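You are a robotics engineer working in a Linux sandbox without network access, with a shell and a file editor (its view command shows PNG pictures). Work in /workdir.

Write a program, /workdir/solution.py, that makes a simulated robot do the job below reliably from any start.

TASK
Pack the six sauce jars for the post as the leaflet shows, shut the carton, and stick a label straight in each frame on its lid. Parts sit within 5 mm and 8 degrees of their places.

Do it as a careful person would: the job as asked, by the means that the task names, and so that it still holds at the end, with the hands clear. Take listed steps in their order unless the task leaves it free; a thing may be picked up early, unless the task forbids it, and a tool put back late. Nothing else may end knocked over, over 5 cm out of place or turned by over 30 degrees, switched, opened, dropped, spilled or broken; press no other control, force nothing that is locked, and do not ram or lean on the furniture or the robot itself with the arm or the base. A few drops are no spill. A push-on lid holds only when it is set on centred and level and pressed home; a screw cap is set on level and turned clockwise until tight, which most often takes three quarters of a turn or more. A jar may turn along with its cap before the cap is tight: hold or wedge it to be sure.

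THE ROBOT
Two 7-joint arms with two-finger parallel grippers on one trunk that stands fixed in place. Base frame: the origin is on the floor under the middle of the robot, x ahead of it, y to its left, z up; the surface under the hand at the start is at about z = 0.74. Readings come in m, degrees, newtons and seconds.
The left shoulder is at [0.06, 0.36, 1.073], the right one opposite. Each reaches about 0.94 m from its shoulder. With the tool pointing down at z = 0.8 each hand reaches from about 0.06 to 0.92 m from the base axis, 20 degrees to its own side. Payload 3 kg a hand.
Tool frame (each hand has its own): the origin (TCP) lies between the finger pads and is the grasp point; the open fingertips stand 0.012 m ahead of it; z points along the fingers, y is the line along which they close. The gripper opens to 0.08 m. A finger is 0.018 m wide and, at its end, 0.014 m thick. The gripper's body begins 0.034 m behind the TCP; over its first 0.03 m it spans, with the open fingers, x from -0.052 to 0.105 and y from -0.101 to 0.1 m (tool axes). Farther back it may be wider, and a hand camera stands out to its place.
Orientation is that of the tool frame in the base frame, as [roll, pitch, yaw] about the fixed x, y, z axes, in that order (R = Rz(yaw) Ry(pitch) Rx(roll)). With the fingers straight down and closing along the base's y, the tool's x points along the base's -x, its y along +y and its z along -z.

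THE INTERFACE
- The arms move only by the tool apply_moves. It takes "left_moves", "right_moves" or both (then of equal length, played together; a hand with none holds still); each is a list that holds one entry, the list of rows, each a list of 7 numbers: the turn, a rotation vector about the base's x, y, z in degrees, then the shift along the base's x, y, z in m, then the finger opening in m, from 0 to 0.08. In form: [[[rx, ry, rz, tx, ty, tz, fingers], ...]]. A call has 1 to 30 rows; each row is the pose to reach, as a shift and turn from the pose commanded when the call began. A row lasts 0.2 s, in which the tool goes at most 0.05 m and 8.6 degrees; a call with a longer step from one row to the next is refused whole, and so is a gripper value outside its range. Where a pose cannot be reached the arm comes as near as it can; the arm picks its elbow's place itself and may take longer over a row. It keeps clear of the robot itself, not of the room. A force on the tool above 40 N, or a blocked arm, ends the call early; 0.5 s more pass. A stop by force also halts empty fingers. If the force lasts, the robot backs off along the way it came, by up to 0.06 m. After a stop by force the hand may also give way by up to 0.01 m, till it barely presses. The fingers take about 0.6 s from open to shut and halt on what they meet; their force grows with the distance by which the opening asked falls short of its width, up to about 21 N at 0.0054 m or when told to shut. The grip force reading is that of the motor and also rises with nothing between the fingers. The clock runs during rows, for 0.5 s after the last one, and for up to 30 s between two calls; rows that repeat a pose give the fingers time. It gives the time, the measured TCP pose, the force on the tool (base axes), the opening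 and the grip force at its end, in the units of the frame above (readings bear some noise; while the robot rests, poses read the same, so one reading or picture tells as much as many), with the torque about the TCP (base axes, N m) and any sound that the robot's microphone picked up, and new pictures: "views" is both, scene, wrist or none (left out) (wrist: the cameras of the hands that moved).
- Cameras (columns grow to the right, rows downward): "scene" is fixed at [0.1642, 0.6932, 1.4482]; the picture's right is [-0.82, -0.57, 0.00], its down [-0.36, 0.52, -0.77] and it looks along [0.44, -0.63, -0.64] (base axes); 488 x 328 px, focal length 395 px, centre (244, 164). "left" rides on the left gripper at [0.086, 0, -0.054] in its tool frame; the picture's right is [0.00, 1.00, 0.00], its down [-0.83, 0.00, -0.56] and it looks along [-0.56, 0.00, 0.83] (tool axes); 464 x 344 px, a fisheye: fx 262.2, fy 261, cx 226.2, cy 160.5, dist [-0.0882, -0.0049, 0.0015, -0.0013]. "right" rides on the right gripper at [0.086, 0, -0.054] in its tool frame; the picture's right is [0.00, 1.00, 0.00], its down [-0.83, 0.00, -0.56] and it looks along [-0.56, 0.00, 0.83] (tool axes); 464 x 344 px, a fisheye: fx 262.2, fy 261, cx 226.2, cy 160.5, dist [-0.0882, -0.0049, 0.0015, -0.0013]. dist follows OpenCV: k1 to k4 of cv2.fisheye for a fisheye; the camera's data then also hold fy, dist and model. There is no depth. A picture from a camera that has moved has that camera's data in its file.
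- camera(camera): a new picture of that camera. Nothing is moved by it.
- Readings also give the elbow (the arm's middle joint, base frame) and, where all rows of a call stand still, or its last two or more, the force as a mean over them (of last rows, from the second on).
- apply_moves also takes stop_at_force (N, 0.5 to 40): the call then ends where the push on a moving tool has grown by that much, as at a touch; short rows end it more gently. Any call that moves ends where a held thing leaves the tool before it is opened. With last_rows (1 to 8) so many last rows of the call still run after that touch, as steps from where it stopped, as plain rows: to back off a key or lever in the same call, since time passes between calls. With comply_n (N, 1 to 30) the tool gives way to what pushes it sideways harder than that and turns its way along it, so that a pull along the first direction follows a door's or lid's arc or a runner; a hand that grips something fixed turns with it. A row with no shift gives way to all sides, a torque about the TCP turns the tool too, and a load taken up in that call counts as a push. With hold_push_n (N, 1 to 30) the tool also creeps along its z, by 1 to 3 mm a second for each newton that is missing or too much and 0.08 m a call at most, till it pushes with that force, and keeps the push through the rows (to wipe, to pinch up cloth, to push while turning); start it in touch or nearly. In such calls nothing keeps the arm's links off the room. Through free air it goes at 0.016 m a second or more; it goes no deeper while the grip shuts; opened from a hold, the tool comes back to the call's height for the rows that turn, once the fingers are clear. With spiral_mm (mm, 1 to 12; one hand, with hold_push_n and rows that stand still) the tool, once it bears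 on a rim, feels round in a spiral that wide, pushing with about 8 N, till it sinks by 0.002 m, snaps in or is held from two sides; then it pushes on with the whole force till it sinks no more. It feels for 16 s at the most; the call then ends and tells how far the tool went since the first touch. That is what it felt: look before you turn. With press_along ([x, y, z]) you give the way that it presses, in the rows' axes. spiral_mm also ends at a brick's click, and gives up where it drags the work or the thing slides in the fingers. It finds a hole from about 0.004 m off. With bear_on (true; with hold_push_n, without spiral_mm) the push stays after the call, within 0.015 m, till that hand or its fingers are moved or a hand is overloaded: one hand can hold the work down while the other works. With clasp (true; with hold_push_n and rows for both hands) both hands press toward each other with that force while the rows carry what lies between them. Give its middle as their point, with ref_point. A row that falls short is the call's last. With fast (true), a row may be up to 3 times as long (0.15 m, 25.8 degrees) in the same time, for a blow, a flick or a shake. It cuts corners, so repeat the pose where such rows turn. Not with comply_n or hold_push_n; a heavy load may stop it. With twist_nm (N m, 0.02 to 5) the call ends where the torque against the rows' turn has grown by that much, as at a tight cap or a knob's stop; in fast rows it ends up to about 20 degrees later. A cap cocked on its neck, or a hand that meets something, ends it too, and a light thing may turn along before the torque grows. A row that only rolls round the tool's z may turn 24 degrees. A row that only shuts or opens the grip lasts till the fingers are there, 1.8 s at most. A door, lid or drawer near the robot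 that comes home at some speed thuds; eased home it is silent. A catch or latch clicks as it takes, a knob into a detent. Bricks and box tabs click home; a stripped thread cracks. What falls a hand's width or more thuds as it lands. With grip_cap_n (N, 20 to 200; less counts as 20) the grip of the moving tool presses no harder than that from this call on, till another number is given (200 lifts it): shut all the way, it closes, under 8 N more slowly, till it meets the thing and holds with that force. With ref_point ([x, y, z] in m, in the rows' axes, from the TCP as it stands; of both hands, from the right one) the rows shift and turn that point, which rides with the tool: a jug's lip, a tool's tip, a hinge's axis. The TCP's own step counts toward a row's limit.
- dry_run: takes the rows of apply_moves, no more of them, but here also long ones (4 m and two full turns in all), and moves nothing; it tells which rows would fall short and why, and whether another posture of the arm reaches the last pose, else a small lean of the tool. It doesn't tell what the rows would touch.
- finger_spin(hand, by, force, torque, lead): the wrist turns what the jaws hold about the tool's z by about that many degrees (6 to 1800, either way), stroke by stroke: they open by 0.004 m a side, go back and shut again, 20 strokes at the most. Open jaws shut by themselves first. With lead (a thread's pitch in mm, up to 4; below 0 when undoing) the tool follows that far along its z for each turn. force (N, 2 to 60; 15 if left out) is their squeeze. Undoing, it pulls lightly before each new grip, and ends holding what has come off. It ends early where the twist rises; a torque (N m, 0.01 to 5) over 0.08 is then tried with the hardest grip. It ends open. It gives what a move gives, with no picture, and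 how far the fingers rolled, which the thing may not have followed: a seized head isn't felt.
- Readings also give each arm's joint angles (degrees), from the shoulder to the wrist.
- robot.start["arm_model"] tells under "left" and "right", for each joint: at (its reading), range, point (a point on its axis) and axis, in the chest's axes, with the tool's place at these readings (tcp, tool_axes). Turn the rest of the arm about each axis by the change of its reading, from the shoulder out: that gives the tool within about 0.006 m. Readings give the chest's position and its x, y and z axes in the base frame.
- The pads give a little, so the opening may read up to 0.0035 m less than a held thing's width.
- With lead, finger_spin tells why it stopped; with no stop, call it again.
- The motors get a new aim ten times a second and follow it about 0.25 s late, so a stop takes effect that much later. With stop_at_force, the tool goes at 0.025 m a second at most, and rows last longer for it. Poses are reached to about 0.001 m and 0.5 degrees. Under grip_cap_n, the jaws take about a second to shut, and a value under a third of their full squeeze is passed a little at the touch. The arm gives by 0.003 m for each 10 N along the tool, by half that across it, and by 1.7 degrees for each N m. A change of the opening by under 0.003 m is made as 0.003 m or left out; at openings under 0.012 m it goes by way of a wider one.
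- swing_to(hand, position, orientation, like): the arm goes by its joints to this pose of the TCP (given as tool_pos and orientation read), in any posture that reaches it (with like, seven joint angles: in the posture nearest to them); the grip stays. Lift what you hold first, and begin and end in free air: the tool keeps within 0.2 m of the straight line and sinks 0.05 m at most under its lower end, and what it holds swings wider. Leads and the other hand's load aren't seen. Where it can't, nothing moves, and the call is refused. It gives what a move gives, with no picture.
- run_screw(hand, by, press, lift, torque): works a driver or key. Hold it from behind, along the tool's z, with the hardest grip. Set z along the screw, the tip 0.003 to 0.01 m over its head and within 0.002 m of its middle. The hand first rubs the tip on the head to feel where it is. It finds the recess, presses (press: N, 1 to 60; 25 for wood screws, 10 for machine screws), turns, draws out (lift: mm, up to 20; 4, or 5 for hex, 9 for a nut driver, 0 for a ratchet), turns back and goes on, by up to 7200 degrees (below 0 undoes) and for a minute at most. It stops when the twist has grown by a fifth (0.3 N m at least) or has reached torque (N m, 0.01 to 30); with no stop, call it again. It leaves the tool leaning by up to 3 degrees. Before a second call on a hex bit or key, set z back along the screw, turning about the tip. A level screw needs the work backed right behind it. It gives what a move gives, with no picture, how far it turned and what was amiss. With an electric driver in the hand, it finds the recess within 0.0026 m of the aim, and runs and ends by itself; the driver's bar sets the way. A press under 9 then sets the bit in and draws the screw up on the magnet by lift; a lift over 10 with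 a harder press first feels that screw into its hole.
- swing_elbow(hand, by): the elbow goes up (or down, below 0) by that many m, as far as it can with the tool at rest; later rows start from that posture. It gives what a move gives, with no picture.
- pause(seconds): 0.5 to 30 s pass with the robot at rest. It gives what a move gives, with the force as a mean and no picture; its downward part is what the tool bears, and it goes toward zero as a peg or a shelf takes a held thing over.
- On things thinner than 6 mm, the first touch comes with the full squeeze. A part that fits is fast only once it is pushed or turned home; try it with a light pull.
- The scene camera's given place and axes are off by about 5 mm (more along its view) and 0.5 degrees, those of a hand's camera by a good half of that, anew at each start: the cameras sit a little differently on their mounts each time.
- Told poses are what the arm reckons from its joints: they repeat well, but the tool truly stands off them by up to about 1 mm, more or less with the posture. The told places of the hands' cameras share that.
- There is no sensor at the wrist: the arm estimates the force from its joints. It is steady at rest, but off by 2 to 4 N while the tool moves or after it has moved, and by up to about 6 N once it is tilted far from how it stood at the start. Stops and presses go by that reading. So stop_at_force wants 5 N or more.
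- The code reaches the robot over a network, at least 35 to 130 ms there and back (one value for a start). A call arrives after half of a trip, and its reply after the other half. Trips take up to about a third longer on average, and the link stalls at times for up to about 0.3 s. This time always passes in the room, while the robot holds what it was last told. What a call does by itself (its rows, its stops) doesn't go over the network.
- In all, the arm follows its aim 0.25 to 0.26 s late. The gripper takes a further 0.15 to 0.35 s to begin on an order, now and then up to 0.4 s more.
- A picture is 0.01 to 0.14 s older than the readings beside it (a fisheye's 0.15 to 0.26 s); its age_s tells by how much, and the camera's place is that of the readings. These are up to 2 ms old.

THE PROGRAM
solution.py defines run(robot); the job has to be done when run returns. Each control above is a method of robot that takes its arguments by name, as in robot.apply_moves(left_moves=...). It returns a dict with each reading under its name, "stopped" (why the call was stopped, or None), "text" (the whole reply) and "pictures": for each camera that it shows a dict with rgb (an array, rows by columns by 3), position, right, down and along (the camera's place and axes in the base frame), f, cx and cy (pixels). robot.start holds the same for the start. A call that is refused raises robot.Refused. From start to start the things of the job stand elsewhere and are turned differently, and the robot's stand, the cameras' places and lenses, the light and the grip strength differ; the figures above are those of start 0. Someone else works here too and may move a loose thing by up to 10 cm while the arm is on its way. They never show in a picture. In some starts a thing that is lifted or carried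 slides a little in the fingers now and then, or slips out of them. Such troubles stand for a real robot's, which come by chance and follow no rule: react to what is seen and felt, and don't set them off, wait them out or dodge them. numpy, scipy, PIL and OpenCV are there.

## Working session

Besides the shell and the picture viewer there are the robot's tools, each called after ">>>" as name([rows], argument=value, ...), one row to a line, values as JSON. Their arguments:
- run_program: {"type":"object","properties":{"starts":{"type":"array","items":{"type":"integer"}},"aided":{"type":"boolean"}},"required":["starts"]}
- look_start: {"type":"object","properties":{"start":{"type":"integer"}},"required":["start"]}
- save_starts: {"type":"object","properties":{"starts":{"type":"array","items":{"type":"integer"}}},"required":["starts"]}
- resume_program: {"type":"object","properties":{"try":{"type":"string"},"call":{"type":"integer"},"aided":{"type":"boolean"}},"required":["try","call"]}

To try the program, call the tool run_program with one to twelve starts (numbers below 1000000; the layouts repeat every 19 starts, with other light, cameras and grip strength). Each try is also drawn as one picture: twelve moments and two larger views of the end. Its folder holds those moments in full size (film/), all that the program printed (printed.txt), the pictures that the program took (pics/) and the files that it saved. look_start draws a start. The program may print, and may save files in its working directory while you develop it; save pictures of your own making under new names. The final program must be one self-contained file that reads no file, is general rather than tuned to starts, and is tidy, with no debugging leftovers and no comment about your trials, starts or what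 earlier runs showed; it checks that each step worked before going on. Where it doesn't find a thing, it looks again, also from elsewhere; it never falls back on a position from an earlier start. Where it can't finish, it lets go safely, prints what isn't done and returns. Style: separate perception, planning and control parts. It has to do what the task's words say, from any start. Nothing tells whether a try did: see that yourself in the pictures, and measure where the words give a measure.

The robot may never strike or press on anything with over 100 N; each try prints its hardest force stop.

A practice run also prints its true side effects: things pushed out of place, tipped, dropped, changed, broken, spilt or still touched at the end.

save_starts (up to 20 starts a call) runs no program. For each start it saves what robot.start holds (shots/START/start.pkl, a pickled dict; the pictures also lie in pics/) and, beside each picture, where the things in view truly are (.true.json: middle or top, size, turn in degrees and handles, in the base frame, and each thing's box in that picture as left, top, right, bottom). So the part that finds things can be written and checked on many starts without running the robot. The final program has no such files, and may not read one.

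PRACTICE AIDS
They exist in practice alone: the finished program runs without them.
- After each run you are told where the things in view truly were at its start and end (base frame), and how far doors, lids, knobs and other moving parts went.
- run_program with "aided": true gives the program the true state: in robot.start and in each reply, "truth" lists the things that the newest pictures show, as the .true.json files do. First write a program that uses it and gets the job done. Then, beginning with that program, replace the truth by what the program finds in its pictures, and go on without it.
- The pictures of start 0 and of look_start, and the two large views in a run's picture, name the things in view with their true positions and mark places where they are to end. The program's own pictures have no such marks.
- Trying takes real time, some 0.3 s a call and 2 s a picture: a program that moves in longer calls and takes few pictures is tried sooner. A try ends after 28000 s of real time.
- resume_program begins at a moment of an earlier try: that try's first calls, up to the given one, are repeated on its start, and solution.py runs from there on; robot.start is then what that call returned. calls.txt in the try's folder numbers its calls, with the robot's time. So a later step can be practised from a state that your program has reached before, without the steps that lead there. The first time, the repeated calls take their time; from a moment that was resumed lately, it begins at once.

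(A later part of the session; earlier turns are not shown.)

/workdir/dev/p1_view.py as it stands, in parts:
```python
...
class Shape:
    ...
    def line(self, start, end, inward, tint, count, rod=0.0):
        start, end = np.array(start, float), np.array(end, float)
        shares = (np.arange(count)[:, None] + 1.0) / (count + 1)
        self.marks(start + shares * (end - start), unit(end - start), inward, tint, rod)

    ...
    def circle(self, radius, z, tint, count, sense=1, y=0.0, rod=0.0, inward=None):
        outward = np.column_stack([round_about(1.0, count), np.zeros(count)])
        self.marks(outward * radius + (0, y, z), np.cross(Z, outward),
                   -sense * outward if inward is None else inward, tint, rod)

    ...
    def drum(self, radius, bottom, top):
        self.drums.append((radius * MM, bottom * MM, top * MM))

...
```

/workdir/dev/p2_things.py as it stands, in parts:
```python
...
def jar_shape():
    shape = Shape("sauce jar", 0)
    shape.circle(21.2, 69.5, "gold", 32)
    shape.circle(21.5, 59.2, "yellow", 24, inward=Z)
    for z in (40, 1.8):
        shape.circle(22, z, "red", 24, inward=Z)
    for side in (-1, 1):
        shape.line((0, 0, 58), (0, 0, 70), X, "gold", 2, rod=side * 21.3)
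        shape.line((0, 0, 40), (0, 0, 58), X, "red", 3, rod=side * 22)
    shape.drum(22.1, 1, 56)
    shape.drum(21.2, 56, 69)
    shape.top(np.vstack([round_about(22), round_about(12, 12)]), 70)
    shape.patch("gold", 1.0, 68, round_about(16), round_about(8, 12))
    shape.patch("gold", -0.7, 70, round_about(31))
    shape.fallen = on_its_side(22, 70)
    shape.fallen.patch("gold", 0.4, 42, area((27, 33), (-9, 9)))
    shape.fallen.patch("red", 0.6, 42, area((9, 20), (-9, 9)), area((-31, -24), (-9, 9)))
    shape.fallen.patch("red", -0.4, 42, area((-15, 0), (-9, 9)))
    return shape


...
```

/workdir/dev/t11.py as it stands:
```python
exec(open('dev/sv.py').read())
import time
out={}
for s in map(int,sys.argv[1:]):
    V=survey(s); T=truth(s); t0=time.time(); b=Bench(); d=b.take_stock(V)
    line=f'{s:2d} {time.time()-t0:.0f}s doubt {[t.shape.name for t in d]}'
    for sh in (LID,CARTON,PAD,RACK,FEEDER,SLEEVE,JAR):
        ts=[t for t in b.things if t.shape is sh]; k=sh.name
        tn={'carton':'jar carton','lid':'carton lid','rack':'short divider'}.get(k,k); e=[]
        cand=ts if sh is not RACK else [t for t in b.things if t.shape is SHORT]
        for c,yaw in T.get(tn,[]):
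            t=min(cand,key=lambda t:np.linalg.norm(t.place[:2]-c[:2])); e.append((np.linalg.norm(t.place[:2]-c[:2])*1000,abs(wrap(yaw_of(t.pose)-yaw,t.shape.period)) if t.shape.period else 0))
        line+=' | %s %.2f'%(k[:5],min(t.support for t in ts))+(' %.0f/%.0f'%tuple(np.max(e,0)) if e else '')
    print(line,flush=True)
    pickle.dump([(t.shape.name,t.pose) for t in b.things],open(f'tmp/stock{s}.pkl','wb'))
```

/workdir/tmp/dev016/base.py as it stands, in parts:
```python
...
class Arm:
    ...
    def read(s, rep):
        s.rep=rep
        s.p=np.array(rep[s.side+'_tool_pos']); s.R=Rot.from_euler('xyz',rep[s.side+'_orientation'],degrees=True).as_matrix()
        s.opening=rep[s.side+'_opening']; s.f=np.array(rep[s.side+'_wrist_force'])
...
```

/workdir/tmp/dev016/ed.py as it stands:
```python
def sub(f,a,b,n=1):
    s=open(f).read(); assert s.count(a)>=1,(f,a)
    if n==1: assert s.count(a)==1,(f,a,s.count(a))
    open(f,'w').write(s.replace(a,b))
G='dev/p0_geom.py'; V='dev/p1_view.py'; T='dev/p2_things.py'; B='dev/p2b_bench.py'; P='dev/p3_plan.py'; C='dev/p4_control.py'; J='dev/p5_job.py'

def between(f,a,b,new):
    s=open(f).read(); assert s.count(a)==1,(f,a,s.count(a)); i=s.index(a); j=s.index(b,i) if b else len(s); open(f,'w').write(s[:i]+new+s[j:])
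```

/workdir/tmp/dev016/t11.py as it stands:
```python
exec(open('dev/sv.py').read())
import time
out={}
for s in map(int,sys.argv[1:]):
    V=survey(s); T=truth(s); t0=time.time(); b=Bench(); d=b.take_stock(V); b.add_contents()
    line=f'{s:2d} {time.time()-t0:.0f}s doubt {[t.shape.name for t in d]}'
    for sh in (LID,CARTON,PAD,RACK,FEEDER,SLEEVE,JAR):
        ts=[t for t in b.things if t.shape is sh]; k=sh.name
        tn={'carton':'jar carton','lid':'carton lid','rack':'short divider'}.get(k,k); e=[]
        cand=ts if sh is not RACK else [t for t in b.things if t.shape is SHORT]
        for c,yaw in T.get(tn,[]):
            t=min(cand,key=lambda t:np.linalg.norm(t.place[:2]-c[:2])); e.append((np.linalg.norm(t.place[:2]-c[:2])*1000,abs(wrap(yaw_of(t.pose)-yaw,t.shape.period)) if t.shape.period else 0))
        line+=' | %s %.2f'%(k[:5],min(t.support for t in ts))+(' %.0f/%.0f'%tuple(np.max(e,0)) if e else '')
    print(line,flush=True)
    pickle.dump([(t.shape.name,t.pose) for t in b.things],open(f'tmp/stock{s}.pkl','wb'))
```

```bash
cd /workdir; python3 - <<'E'
exec(open('dev/ed.py').read())
between(T,'    shape.circle(21.2, 69.5, "gold", 32)','    shape.drum(22.1, 1, 56)','''    shape.circle(20.9, 69.5, "gold", 32)
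    shape.circle(21.2, 58.6, "yellow", 24, inward=Z)
    shape.circle(22.3, 40.6, "red", 24, inward=Z)
    shape.circle(21.9, 1.5, "red", 24, inward=Z)
    for side, (low, high, radius, tint, count) in itertools.product((-1, 1), (
            (58, 70, 21.0, "gold", 2), (40, 58, 22.0, "red", 4), (16, 40, 22.3, "light|dark", 5), (2, 16, 22.0, "red", 2))):
        shape.line((0, 0, low), (0, 0, high), X, tint, count, rod=side * radius)
''')
sub(T,'''    shape.drum(22.1, 1, 56)
    shape.drum(21.2, 56, 69)''','''    shape.drum(22.0, 1, 56)
    shape.drum(20.9, 56, 69)''')
E
cat dev/sv.py dev/env.py | head -60; time python3 dev/t10.py jar 016_start1 016_start7 016_start13
```

```text
exec(open("/workdir/dev/env.py").read())
np.set_printoptions(legacy='1.25',suppress=True,precision=3)
def survey(s):
    f=sorted(glob.glob(f'/workdir/runs/0[01][019]_start{s}/log.pkl'))[-1]
    M={'left':Correction(MOUNT_SPREAD),'right':Correction(MOUNT_SPREAD)}
    return [View(p,T,o,M[side]) for n,side,p,T,o in pickle.load(open(f,'rb'))]
def truth(s):
    out={}
    for f in glob.glob(f'/workdir/shots/{s}/pics/*.true.json'):
        j=json.load(open(f))
        if isinstance(j,dict): j=j.get('things')
        for t in j or []:
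            m=t['centre']
            L=out.setdefault(t['name'],[])
            if not any(np.linalg.norm(np.array(m)-a[0])<0.01 for a in L): L.append((np.array(m),t['yaw']))
    return out
import os
for _n in ('p0_geom','p1_view','p2_things','p2b_bench','p3_plan','p4_control','p5_job','tools'):
    _f=f'/workdir/dev/{_n}.py'
    if os.path.exists(_f): exec(compile(open(_f).read(),_f,'exec'))
start1 81 sauce j True 0.88/50 c0.88 slide [ 1.2  0.4 -0.7] [ 0.3 -0.  -0. ] err [ 0.9 -0.9 -0.7] tilt 0.3 vs 1 0.0s
start1 82 sauce j True 0.84/50 c0.77 slide [ 1.1  0.5 -0.5] [0.3 0.2 0. ] err [ 0.2 -0.4 -0.2] tilt 0.5 vs 1 0.1s
start1 86 sauce j True 0.98/50 c0.92 slide [-0.3  0.6 -0.5] [0.2 0.3 0. ] err [-1.  -0.7 -0.8] tilt 0.2 vs 0 0.0s
start1 87 sauce j True 0.90/50 c0.72 slide [-0.2  0.6 -0.4] [ 0.2  0.5 -0. ] err [-0.3 -0.5  0.3] tilt 0.2 vs 1 0.0s
start1 91 sauce j True 0.92/50 c0.93 slide [-0.3  0.6  0.2] [ 0.2  0.5 -0. ] err [ 0.2 -0.7 -0.2] tilt 0.5 vs 0 0.0s
start1 92 sauce j True 0.92/50 c0.77 slide [-0.6  0.7  0.1] [ 0.3  0.7 -0. ] err [-0.1 -0.6  0.3] tilt 0.0 vs 0 0.0s
start1 96 sauce j True 0.84/50 c0.85 slide [0.  0.2 0.3] [0.1 0.5 0. ] err [ 46.8 -43.7 -84.9] tilt 0.6 vs 0 0.1s
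start1 97 sauce j True 0.92/50 c0.79 slide [0.5 0.4 0.3] [ 0.1  0.5 -0. ] err [ 45.7 -42.8 -53.8] tilt 0.1 vs 0 0.0s
start1 101 sauce j True 0.77/48 c0.74 slide [ 0.4  0.  -0.1] [-0. -1. -0.] err [ 41.6 -42.4 -87.3] tilt 1.3 vs 0 0.1s
start1 102 sauce j True 0.91/47 c0.81 slide [ 0.4 -0.1  0.1] [-0.1 -1.  -0. ] err [ 42.9 -42.4 -54.5] tilt 0.8 vs 0 0.0s
start1 106 sauce j True 0.74/50 c0.80 slide [-0.2  0.6  0.1] [0.3 0.2 0. ] err [-0.7 -1.4  0.1] tilt 0.2 vs 1 0.1s
start1 107 sauce j True 0.90/50 c0.69 slide [ 0.3  0.7 -0.4] [ 0.3  0.2 -0. ] err [ 0.  -0.8 -0.6] tilt 1.4 vs 2 0.0s
start1 111 sauce j True 0.81/54 c0.87 slide [ 0.9  0.5 -0.4] [ 0.3  0.2 -0.1] err [ 1.2 -0.3 -0.5] tilt 0.3 vs 0 0.1s
start1 112 sauce j True 0.83/54 c0.87 slide [ 1.   0.5 -0.2] [ 0.2  0.4 -0.1] err [ 1.  -0.8 -0.5] tilt 0.4 vs 0 0.1s
start7 76 sauce j True 0.92/50 c0.84 slide [-0.9  0.1 -0.8] [0.1 0.3 0. ] err [ 0.6 -0.3 -0.8] tilt 0.3 vs 0 0.0s
start7 77 sauce j True 0.90/50 c0.55 slide [-0.6  0.3 -0.8] [ 0.1  0.2 -0. ] err [ 0.5 -0.1 -0. ] tilt 0.2 vs 0 0.0s
start7 81 sauce j True 0.88/50 c0.83 slide [ 0.1  0.4 -1.5] [ 0.1 -0.6 -0. ] err [ 0.1 -0.6 -0.7] tilt 0.9 vs 1 0.0s
start7 82 sauce j True 0.92/50 c0.80 slide [ 0.2  0.3 -1.2] [ 0.1 -0.6  0. ] err [ 0.2 -0.2 -0.6] tilt 0.1 vs 0 0.0s
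start7 86 sauce j True 0.90/50 c0.87 slide [ 0.7 -0.1 -0.3] [-0.   0.3 -0. ] err [ 0.1  0.6 -0.8] tilt 0.3 vs 0 0.0s
start7 87 sauce j True 0.90/50 c0.81 slide [ 0.6 -0.3 -0.6] [-0.1  0.2  0. ] err [ 0.1  0.6 -0.8] tilt 0.3 vs 1 0.0s
start7 91 sauce j True 0.74/50 c0.78 slide [-0.6  0.2  0.4] [-0.   0.7 -0. ] err [-0.4 -0.3  0. ] tilt 0.4 vs 0 0.1s
start7 92 sauce j True 0.74/50 c0.75 slide [-0.6  0.1  0.4] [-0.1  0.6  0. ] err [-0.3  0.4  0.8] tilt 0.4 vs 0 0.1s
start7 93 sauce j True 0.68/50 c0.79 slide [-0.3  0.2 -0.4] [-0.   0.4  0. ] err [-0.1  0.  -0.7] tilt 0.3 vs 1 0.1s
start7 99 sauce j True 0.90/50 c0.90 slide [ 0.8  0.4 -1. ] [ 0.1  0.1 -0. ] err [-0.6 -0.1  0.4] tilt 0.2 vs 0 0.0s
start7 100 sauce j True 0.92/50 c0.79 slide [ 0.9  0.4 -0.8] [ 0.1  0.2 -0. ] err [ 0.  -0.1  0.6] tilt 0.3 vs 1 0.0s
start7 104 sauce j True 0.92/50 c0.85 slide [ 0.8 -0.  -0.6] [-0.   0.3 -0. ] err [ 0.7  0.7 -0.7] tilt 0.0 vs 0 0.0s
start7 105 sauce j True 0.88/50 c0.73 slide [ 0.3 -0.  -0.4] [-0.1  0.5  0. ] err [ 0.2  0.4 -0.8] tilt 0.2 vs 0 0.0s
start7 109 sauce j True 0.94/50 c0.76 slide [ 1.1 -0.1 -0.2] [-0.1  0.5  0. ] err [ 48.   44.8 -85.3] tilt 0.7 vs 0 0.0s
start7 110 sauce j True 0.90/50 c0.76 slide [0.8 0.1 0.1] [-0.   0.6  0. ] err [ 45.4  43.9 -53.3] tilt 0.2 vs 0 0.0s
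start7 114 sauce j True 0.84/50 c0.86 slide [ 0.5 -0.1 -0.2] [-0.1  0.2 -0. ] err [0.7 0.1 0. ] tilt 0.1 vs 0 0.1s
start7 115 sauce j True 0.92/50 c0.88 slide [ 0.4  0.  -0.5] [-0.1  0.2  0. ] err [ 0.5  0.1 -0.1] tilt 0.1 vs 0 0.0s
start13 76 sauce j True 0.94/50 c0.85 slide [-0.3  0.2 -0. ] [0.  0.3 0. ] err [-1.4  0.8  0.2] tilt 0.6 vs 0 0.0s
start13 77 sauce j True 0.90/50 c0.73 slide [-0.2  0.1  0.1] [ 0.   0.5 -0. ] err [-1.   0.3  0.3] tilt 0.1 vs 0 0.0s
start13 81 sauce j True 0.82/50 c0.88 slide [ 0.6  0.1 -0.7] [ 0.1 -0.1 -0. ] err [-1.4 -0.4 -0.9] tilt 0.2 vs 0 0.1s
start13 82 sauce j True 0.94/50 c0.74 slide [ 0.4  0.  -0.1] [0.  0.2 0. ] err [-0.9  0.  -0.5] tilt 0.3 vs 0 0.0s
start13 86 sauce j True 0.72/50 c0.78 slide [-0.5 -0.2  2.3] [-0.1  0.9 -0. ] err [-0.6  0.8  0.1] tilt 0.6 vs 0 0.1s
start13 87 sauce j True 0.65/49 c0.70 slide [-0.8 -0.3  2.4] [-0.1  0.8  0. ] err [-0.8  0.6  0.5] tilt 0.7 vs 0 0.1s
start13 88 sauce j True 0.65/49 c0.75 slide [-0.8 -0.3  2.3] [-0.1  0.8  0. ] err [-0.8  0.9  0.3] tilt 0.7 vs 0 0.1s
real	0m3.819s
user	0m3.941s
sys	0m0.088s
```

```bash
cd /workdir; (python3 dev/t11.py 0 1 2 3 4 5 6 7 8 9 > tmp/o1.txt 2>&1 &  python3 dev/t11.py 10 11 12 13 14 15 16 17 18 > tmp/o2.txt 2>&1; wait); cat tmp/o1.txt tmp/o2.txt; cat dev/t9.py; cat dev/tr.sh
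```

```text
 0 11s doubt [] | lid 0.95 | carto 0.95 1/0 | foam  1.00 1/0 | rack 0.81 0/0 | label 1.00 | net s 0.89 1/0 | sauce 0.75 1/0
 1 12s doubt [] | lid 0.87 | carto 0.92 2/0 | foam  1.00 1/0 | rack 0.80 2/0 | label 0.92 | net s 0.85 2/0 | sauce 0.71 2/0
 2 11s doubt [] | lid 0.93 | carto 0.98 1/0 | foam  1.00 0/0 | rack 0.86 1/0 | label 1.00 | net s 0.70 1/0 | sauce 0.81 1/0
 3 11s doubt [] | lid 0.90 | carto 0.94 1/0 | foam  1.00 1/0 | rack 0.78 1/0 | label 0.99 | net s 0.76 2/0 | sauce 0.77 2/0
 4 12s doubt [] | lid 0.90 | carto 0.98 1/0 | foam  1.00 1/0 | rack 0.77 1/0 | label 1.00 | net s 0.81 1/0 | sauce 0.81 2/0
 5 11s doubt [] | lid 0.95 | carto 0.93 1/0 | foam  1.00 1/0 | rack 0.79 2/0 | label 0.99 | net s 0.73 2/0 | sauce 0.80 2/0
 6 11s doubt [] | lid 0.90 | carto 0.92 1/0 | foam  1.00 0/0 | rack 0.76 1/0 | label 0.96 | net s 0.69 2/0 | sauce 0.70 1/0
 7 12s doubt [] | lid 0.93 | carto 0.96 2/0 | foam  1.00 2/0 | rack 0.82 3/0 | label 1.00 | net s 0.89 3/0 | sauce 0.74 3/0
 8 11s doubt [] | lid 0.82 | carto 0.92 1/0 | foam  1.00 0/0 | rack 0.80 1/0 | label 0.99 | net s 0.90 1/0 | sauce 0.74 1/0
 9 10s doubt [] | lid 0.88 | carto 0.92 2/0 | foam  1.00 2/0 | rack 0.82 3/0 | label 0.99 | net s 0.86 2/0 | sauce 0.78 2/0
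10 11s doubt [] | lid 0.90 | carto 0.97 2/0 | foam  1.00 3/0 | rack 0.83 3/0 | label 0.89 | net s 0.81 3/0 | sauce 0.72 3/0
11 11s doubt [] | lid 0.91 | carto 0.96 3/0 | foam  1.00 3/0 | rack 0.81 2/1 | label 1.00 | net s 0.83 4/0 | sauce 0.77 4/0
12 11s doubt [] | lid 0.85 | carto 0.94 4/0 | foam  1.00 5/0 | rack 0.79 4/0 | label 0.98 | net s 0.71 4/0 | sauce 0.74 4/0
13 11s doubt [] | lid 0.89 | carto 0.97 2/0 | foam  1.00 2/0 | rack 0.77 1/0 | label 0.79 | net s 0.69 2/0 | sauce 0.78 2/0
14 11s doubt [] | lid 0.90 | carto 0.97 2/0 | foam  1.00 2/0 | rack 0.82 2/0 | label 1.00 | net s 0.83 3/0 | sauce 0.81 3/0
15 12s doubt [] | lid 0.93 | carto 0.96 2/0 | foam  1.00 2/0 | rack 0.81 2/0 | label 0.80 | net s 0.76 2/0 | sauce 0.79 2/0
16 11s doubt [] | lid 0.88 | carto 0.95 0/0 | foam  1.00 1/0 | rack 0.84 1/0 | label 0.84 | net s 0.87 1/0 | sauce 0.73 1/0
17 11s doubt [] | lid 0.87 | carto 0.95 2/0 | foam  1.00 2/0 | rack 0.79 1/0 | label 1.00 | net s 0.83 2/0 | sauce 0.79 2/0
18 11s doubt [] | lid 0.84 | carto 0.92 1/1 | foam  1.00 1/0 | rack 0.83 2/0 | label 1.00 | net s 0.72 1/0 | sauce 0.77 1/0
exec(open('dev/sv.py').read())
import time
W={**pickle.load(open('tmp/world0.pkl','rb')),**pickle.load(open('tmp/world10.pkl','rb'))}
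SH={s.name:s for s in (CARTON,PAD,RACK,SLEEVE,JAR,LID,FEEDER,LEAFLET,LONG,SHORT,FRAGILE,ADDRESS)}
for s in map(int,sys.argv[1:]):
    t0=time.time()
    B=Bench(); B.things=[Thing(SH[k],p) for k,ps in W[s].items() for p in ps if k not in ('long divider','short divider','fragile label','address label')]
    if s==7: B.one(RACK).pose=B.one(RACK).pose@turn(Z,180)
    B.add_contents()
    for sh in (LID,CARTON): B.one(sh).pose=facing_away(B.one(sh).pose)
    C=B.one(CARTON); busy='left'; line=f'{s:2d}'
    for sh,seats in ((PAD,[PAD_SEAT]),(LONG,[LONG_SEAT]),(SHORT,SHORT_SEATS),(SLEEVE,CELL_SEATS),(JAR,CELL_SEATS),(LID,[LID_SEAT])):
        line+=' |'+sh.name[:3]
        for seat in seats:
            th=min(B.loose(sh),key=lambda t:flat_distance(t.pose,C.pose)); goal=C.pose@seat; way=HANDLING[sh]
            p=plan_transfer(th,goal,B.besides(th),busy); busy=p.side if p else busy
            if p is None: line+=' NONE'+str(th.place[:2].round(2))
            else:
                O=Obstacles(B.besides(th)); pick=th.pose@turn(Z,p.turn)@p.grasp
                place=goal@turn(Z,best_turn(p.side,goal,p.grasp,way.turns,way.release,O)[1])@p.grasp
                g1=O.gaps(pick,hand_columns(way.approach)).min()/MM; g2=O.gaps(place,hand_columns(way.release)).min()/MM
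                line+=f' {p.side[0]}{min(g1,99):.0f}/{g2:.0f}'
                if lean_of(p.grasp@DOWN)>1: line+='t%.0f'%lean_of(p.grasp@DOWN)
                if sh in (LONG,SHORT,PAD): line+='(%.0f,%.0f)'%(p.grasp[0,3]/MM,p.grasp[2,3]/MM)
                try:
                    r=plan_route(p.side,raised(pick,0.02),raised(place,way.mouth+0.015),hand_columns(way.squeeze,(sh,inverse(p.grasp))),O)
                    if len(r)>3: line+='V'
                    if r[0][2,3]-pick[2,3]>0.125: line+='H%.0f'%((r[0][2,3]-pick[2,3])/MM)
                except Setback: line+='NOROUTE'
            th.pose=goal; B.mark_packed(th)
    for sh,fr in LABEL_FRAMES:
        l=B.one(sh); r=plan_label(l,B.one(LID).pose@fr,B.besides(l,B.one(FEEDER),B.one(ADDRESS),B.one(FRAGILE))); line+=' '+str(r and (r.slope,r.skew))
    print(line,'%.0fs'%(time.time()-t0))
#!/bin/bash
# tr.sh RUN FROM TO : trace lines from call FROM to call TO, shortened
awk -v a=$2 -v b=$3 '{ if (match($0,/^  #[0-9]+/)) n=substr($0,4,RLENGTH-3)+0; if (n>=a && n<=b) print }' /workdir/runs/$1/trace.txt | sed -E 's/ el\[[^]]*\]//; s/, /,/g; s/^ +//; s/<pack(<steps)?//; s/move<//; s/move_fingers<//; s/-0\.0([] ,])/0\1/g; s/([[ ,])0\.0([] ,])/\10\2/g; s/-?1(79\.[7-9]|80\.0) /180 /; s/ -> None//; s/foam pad/pad/; s/ divider//; s/net sleeve/sleeve/; s/sauce jar/jar/' | grep -v "^#[0-9]* PIC.* watch" | cut -c1-${4:-190}
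```

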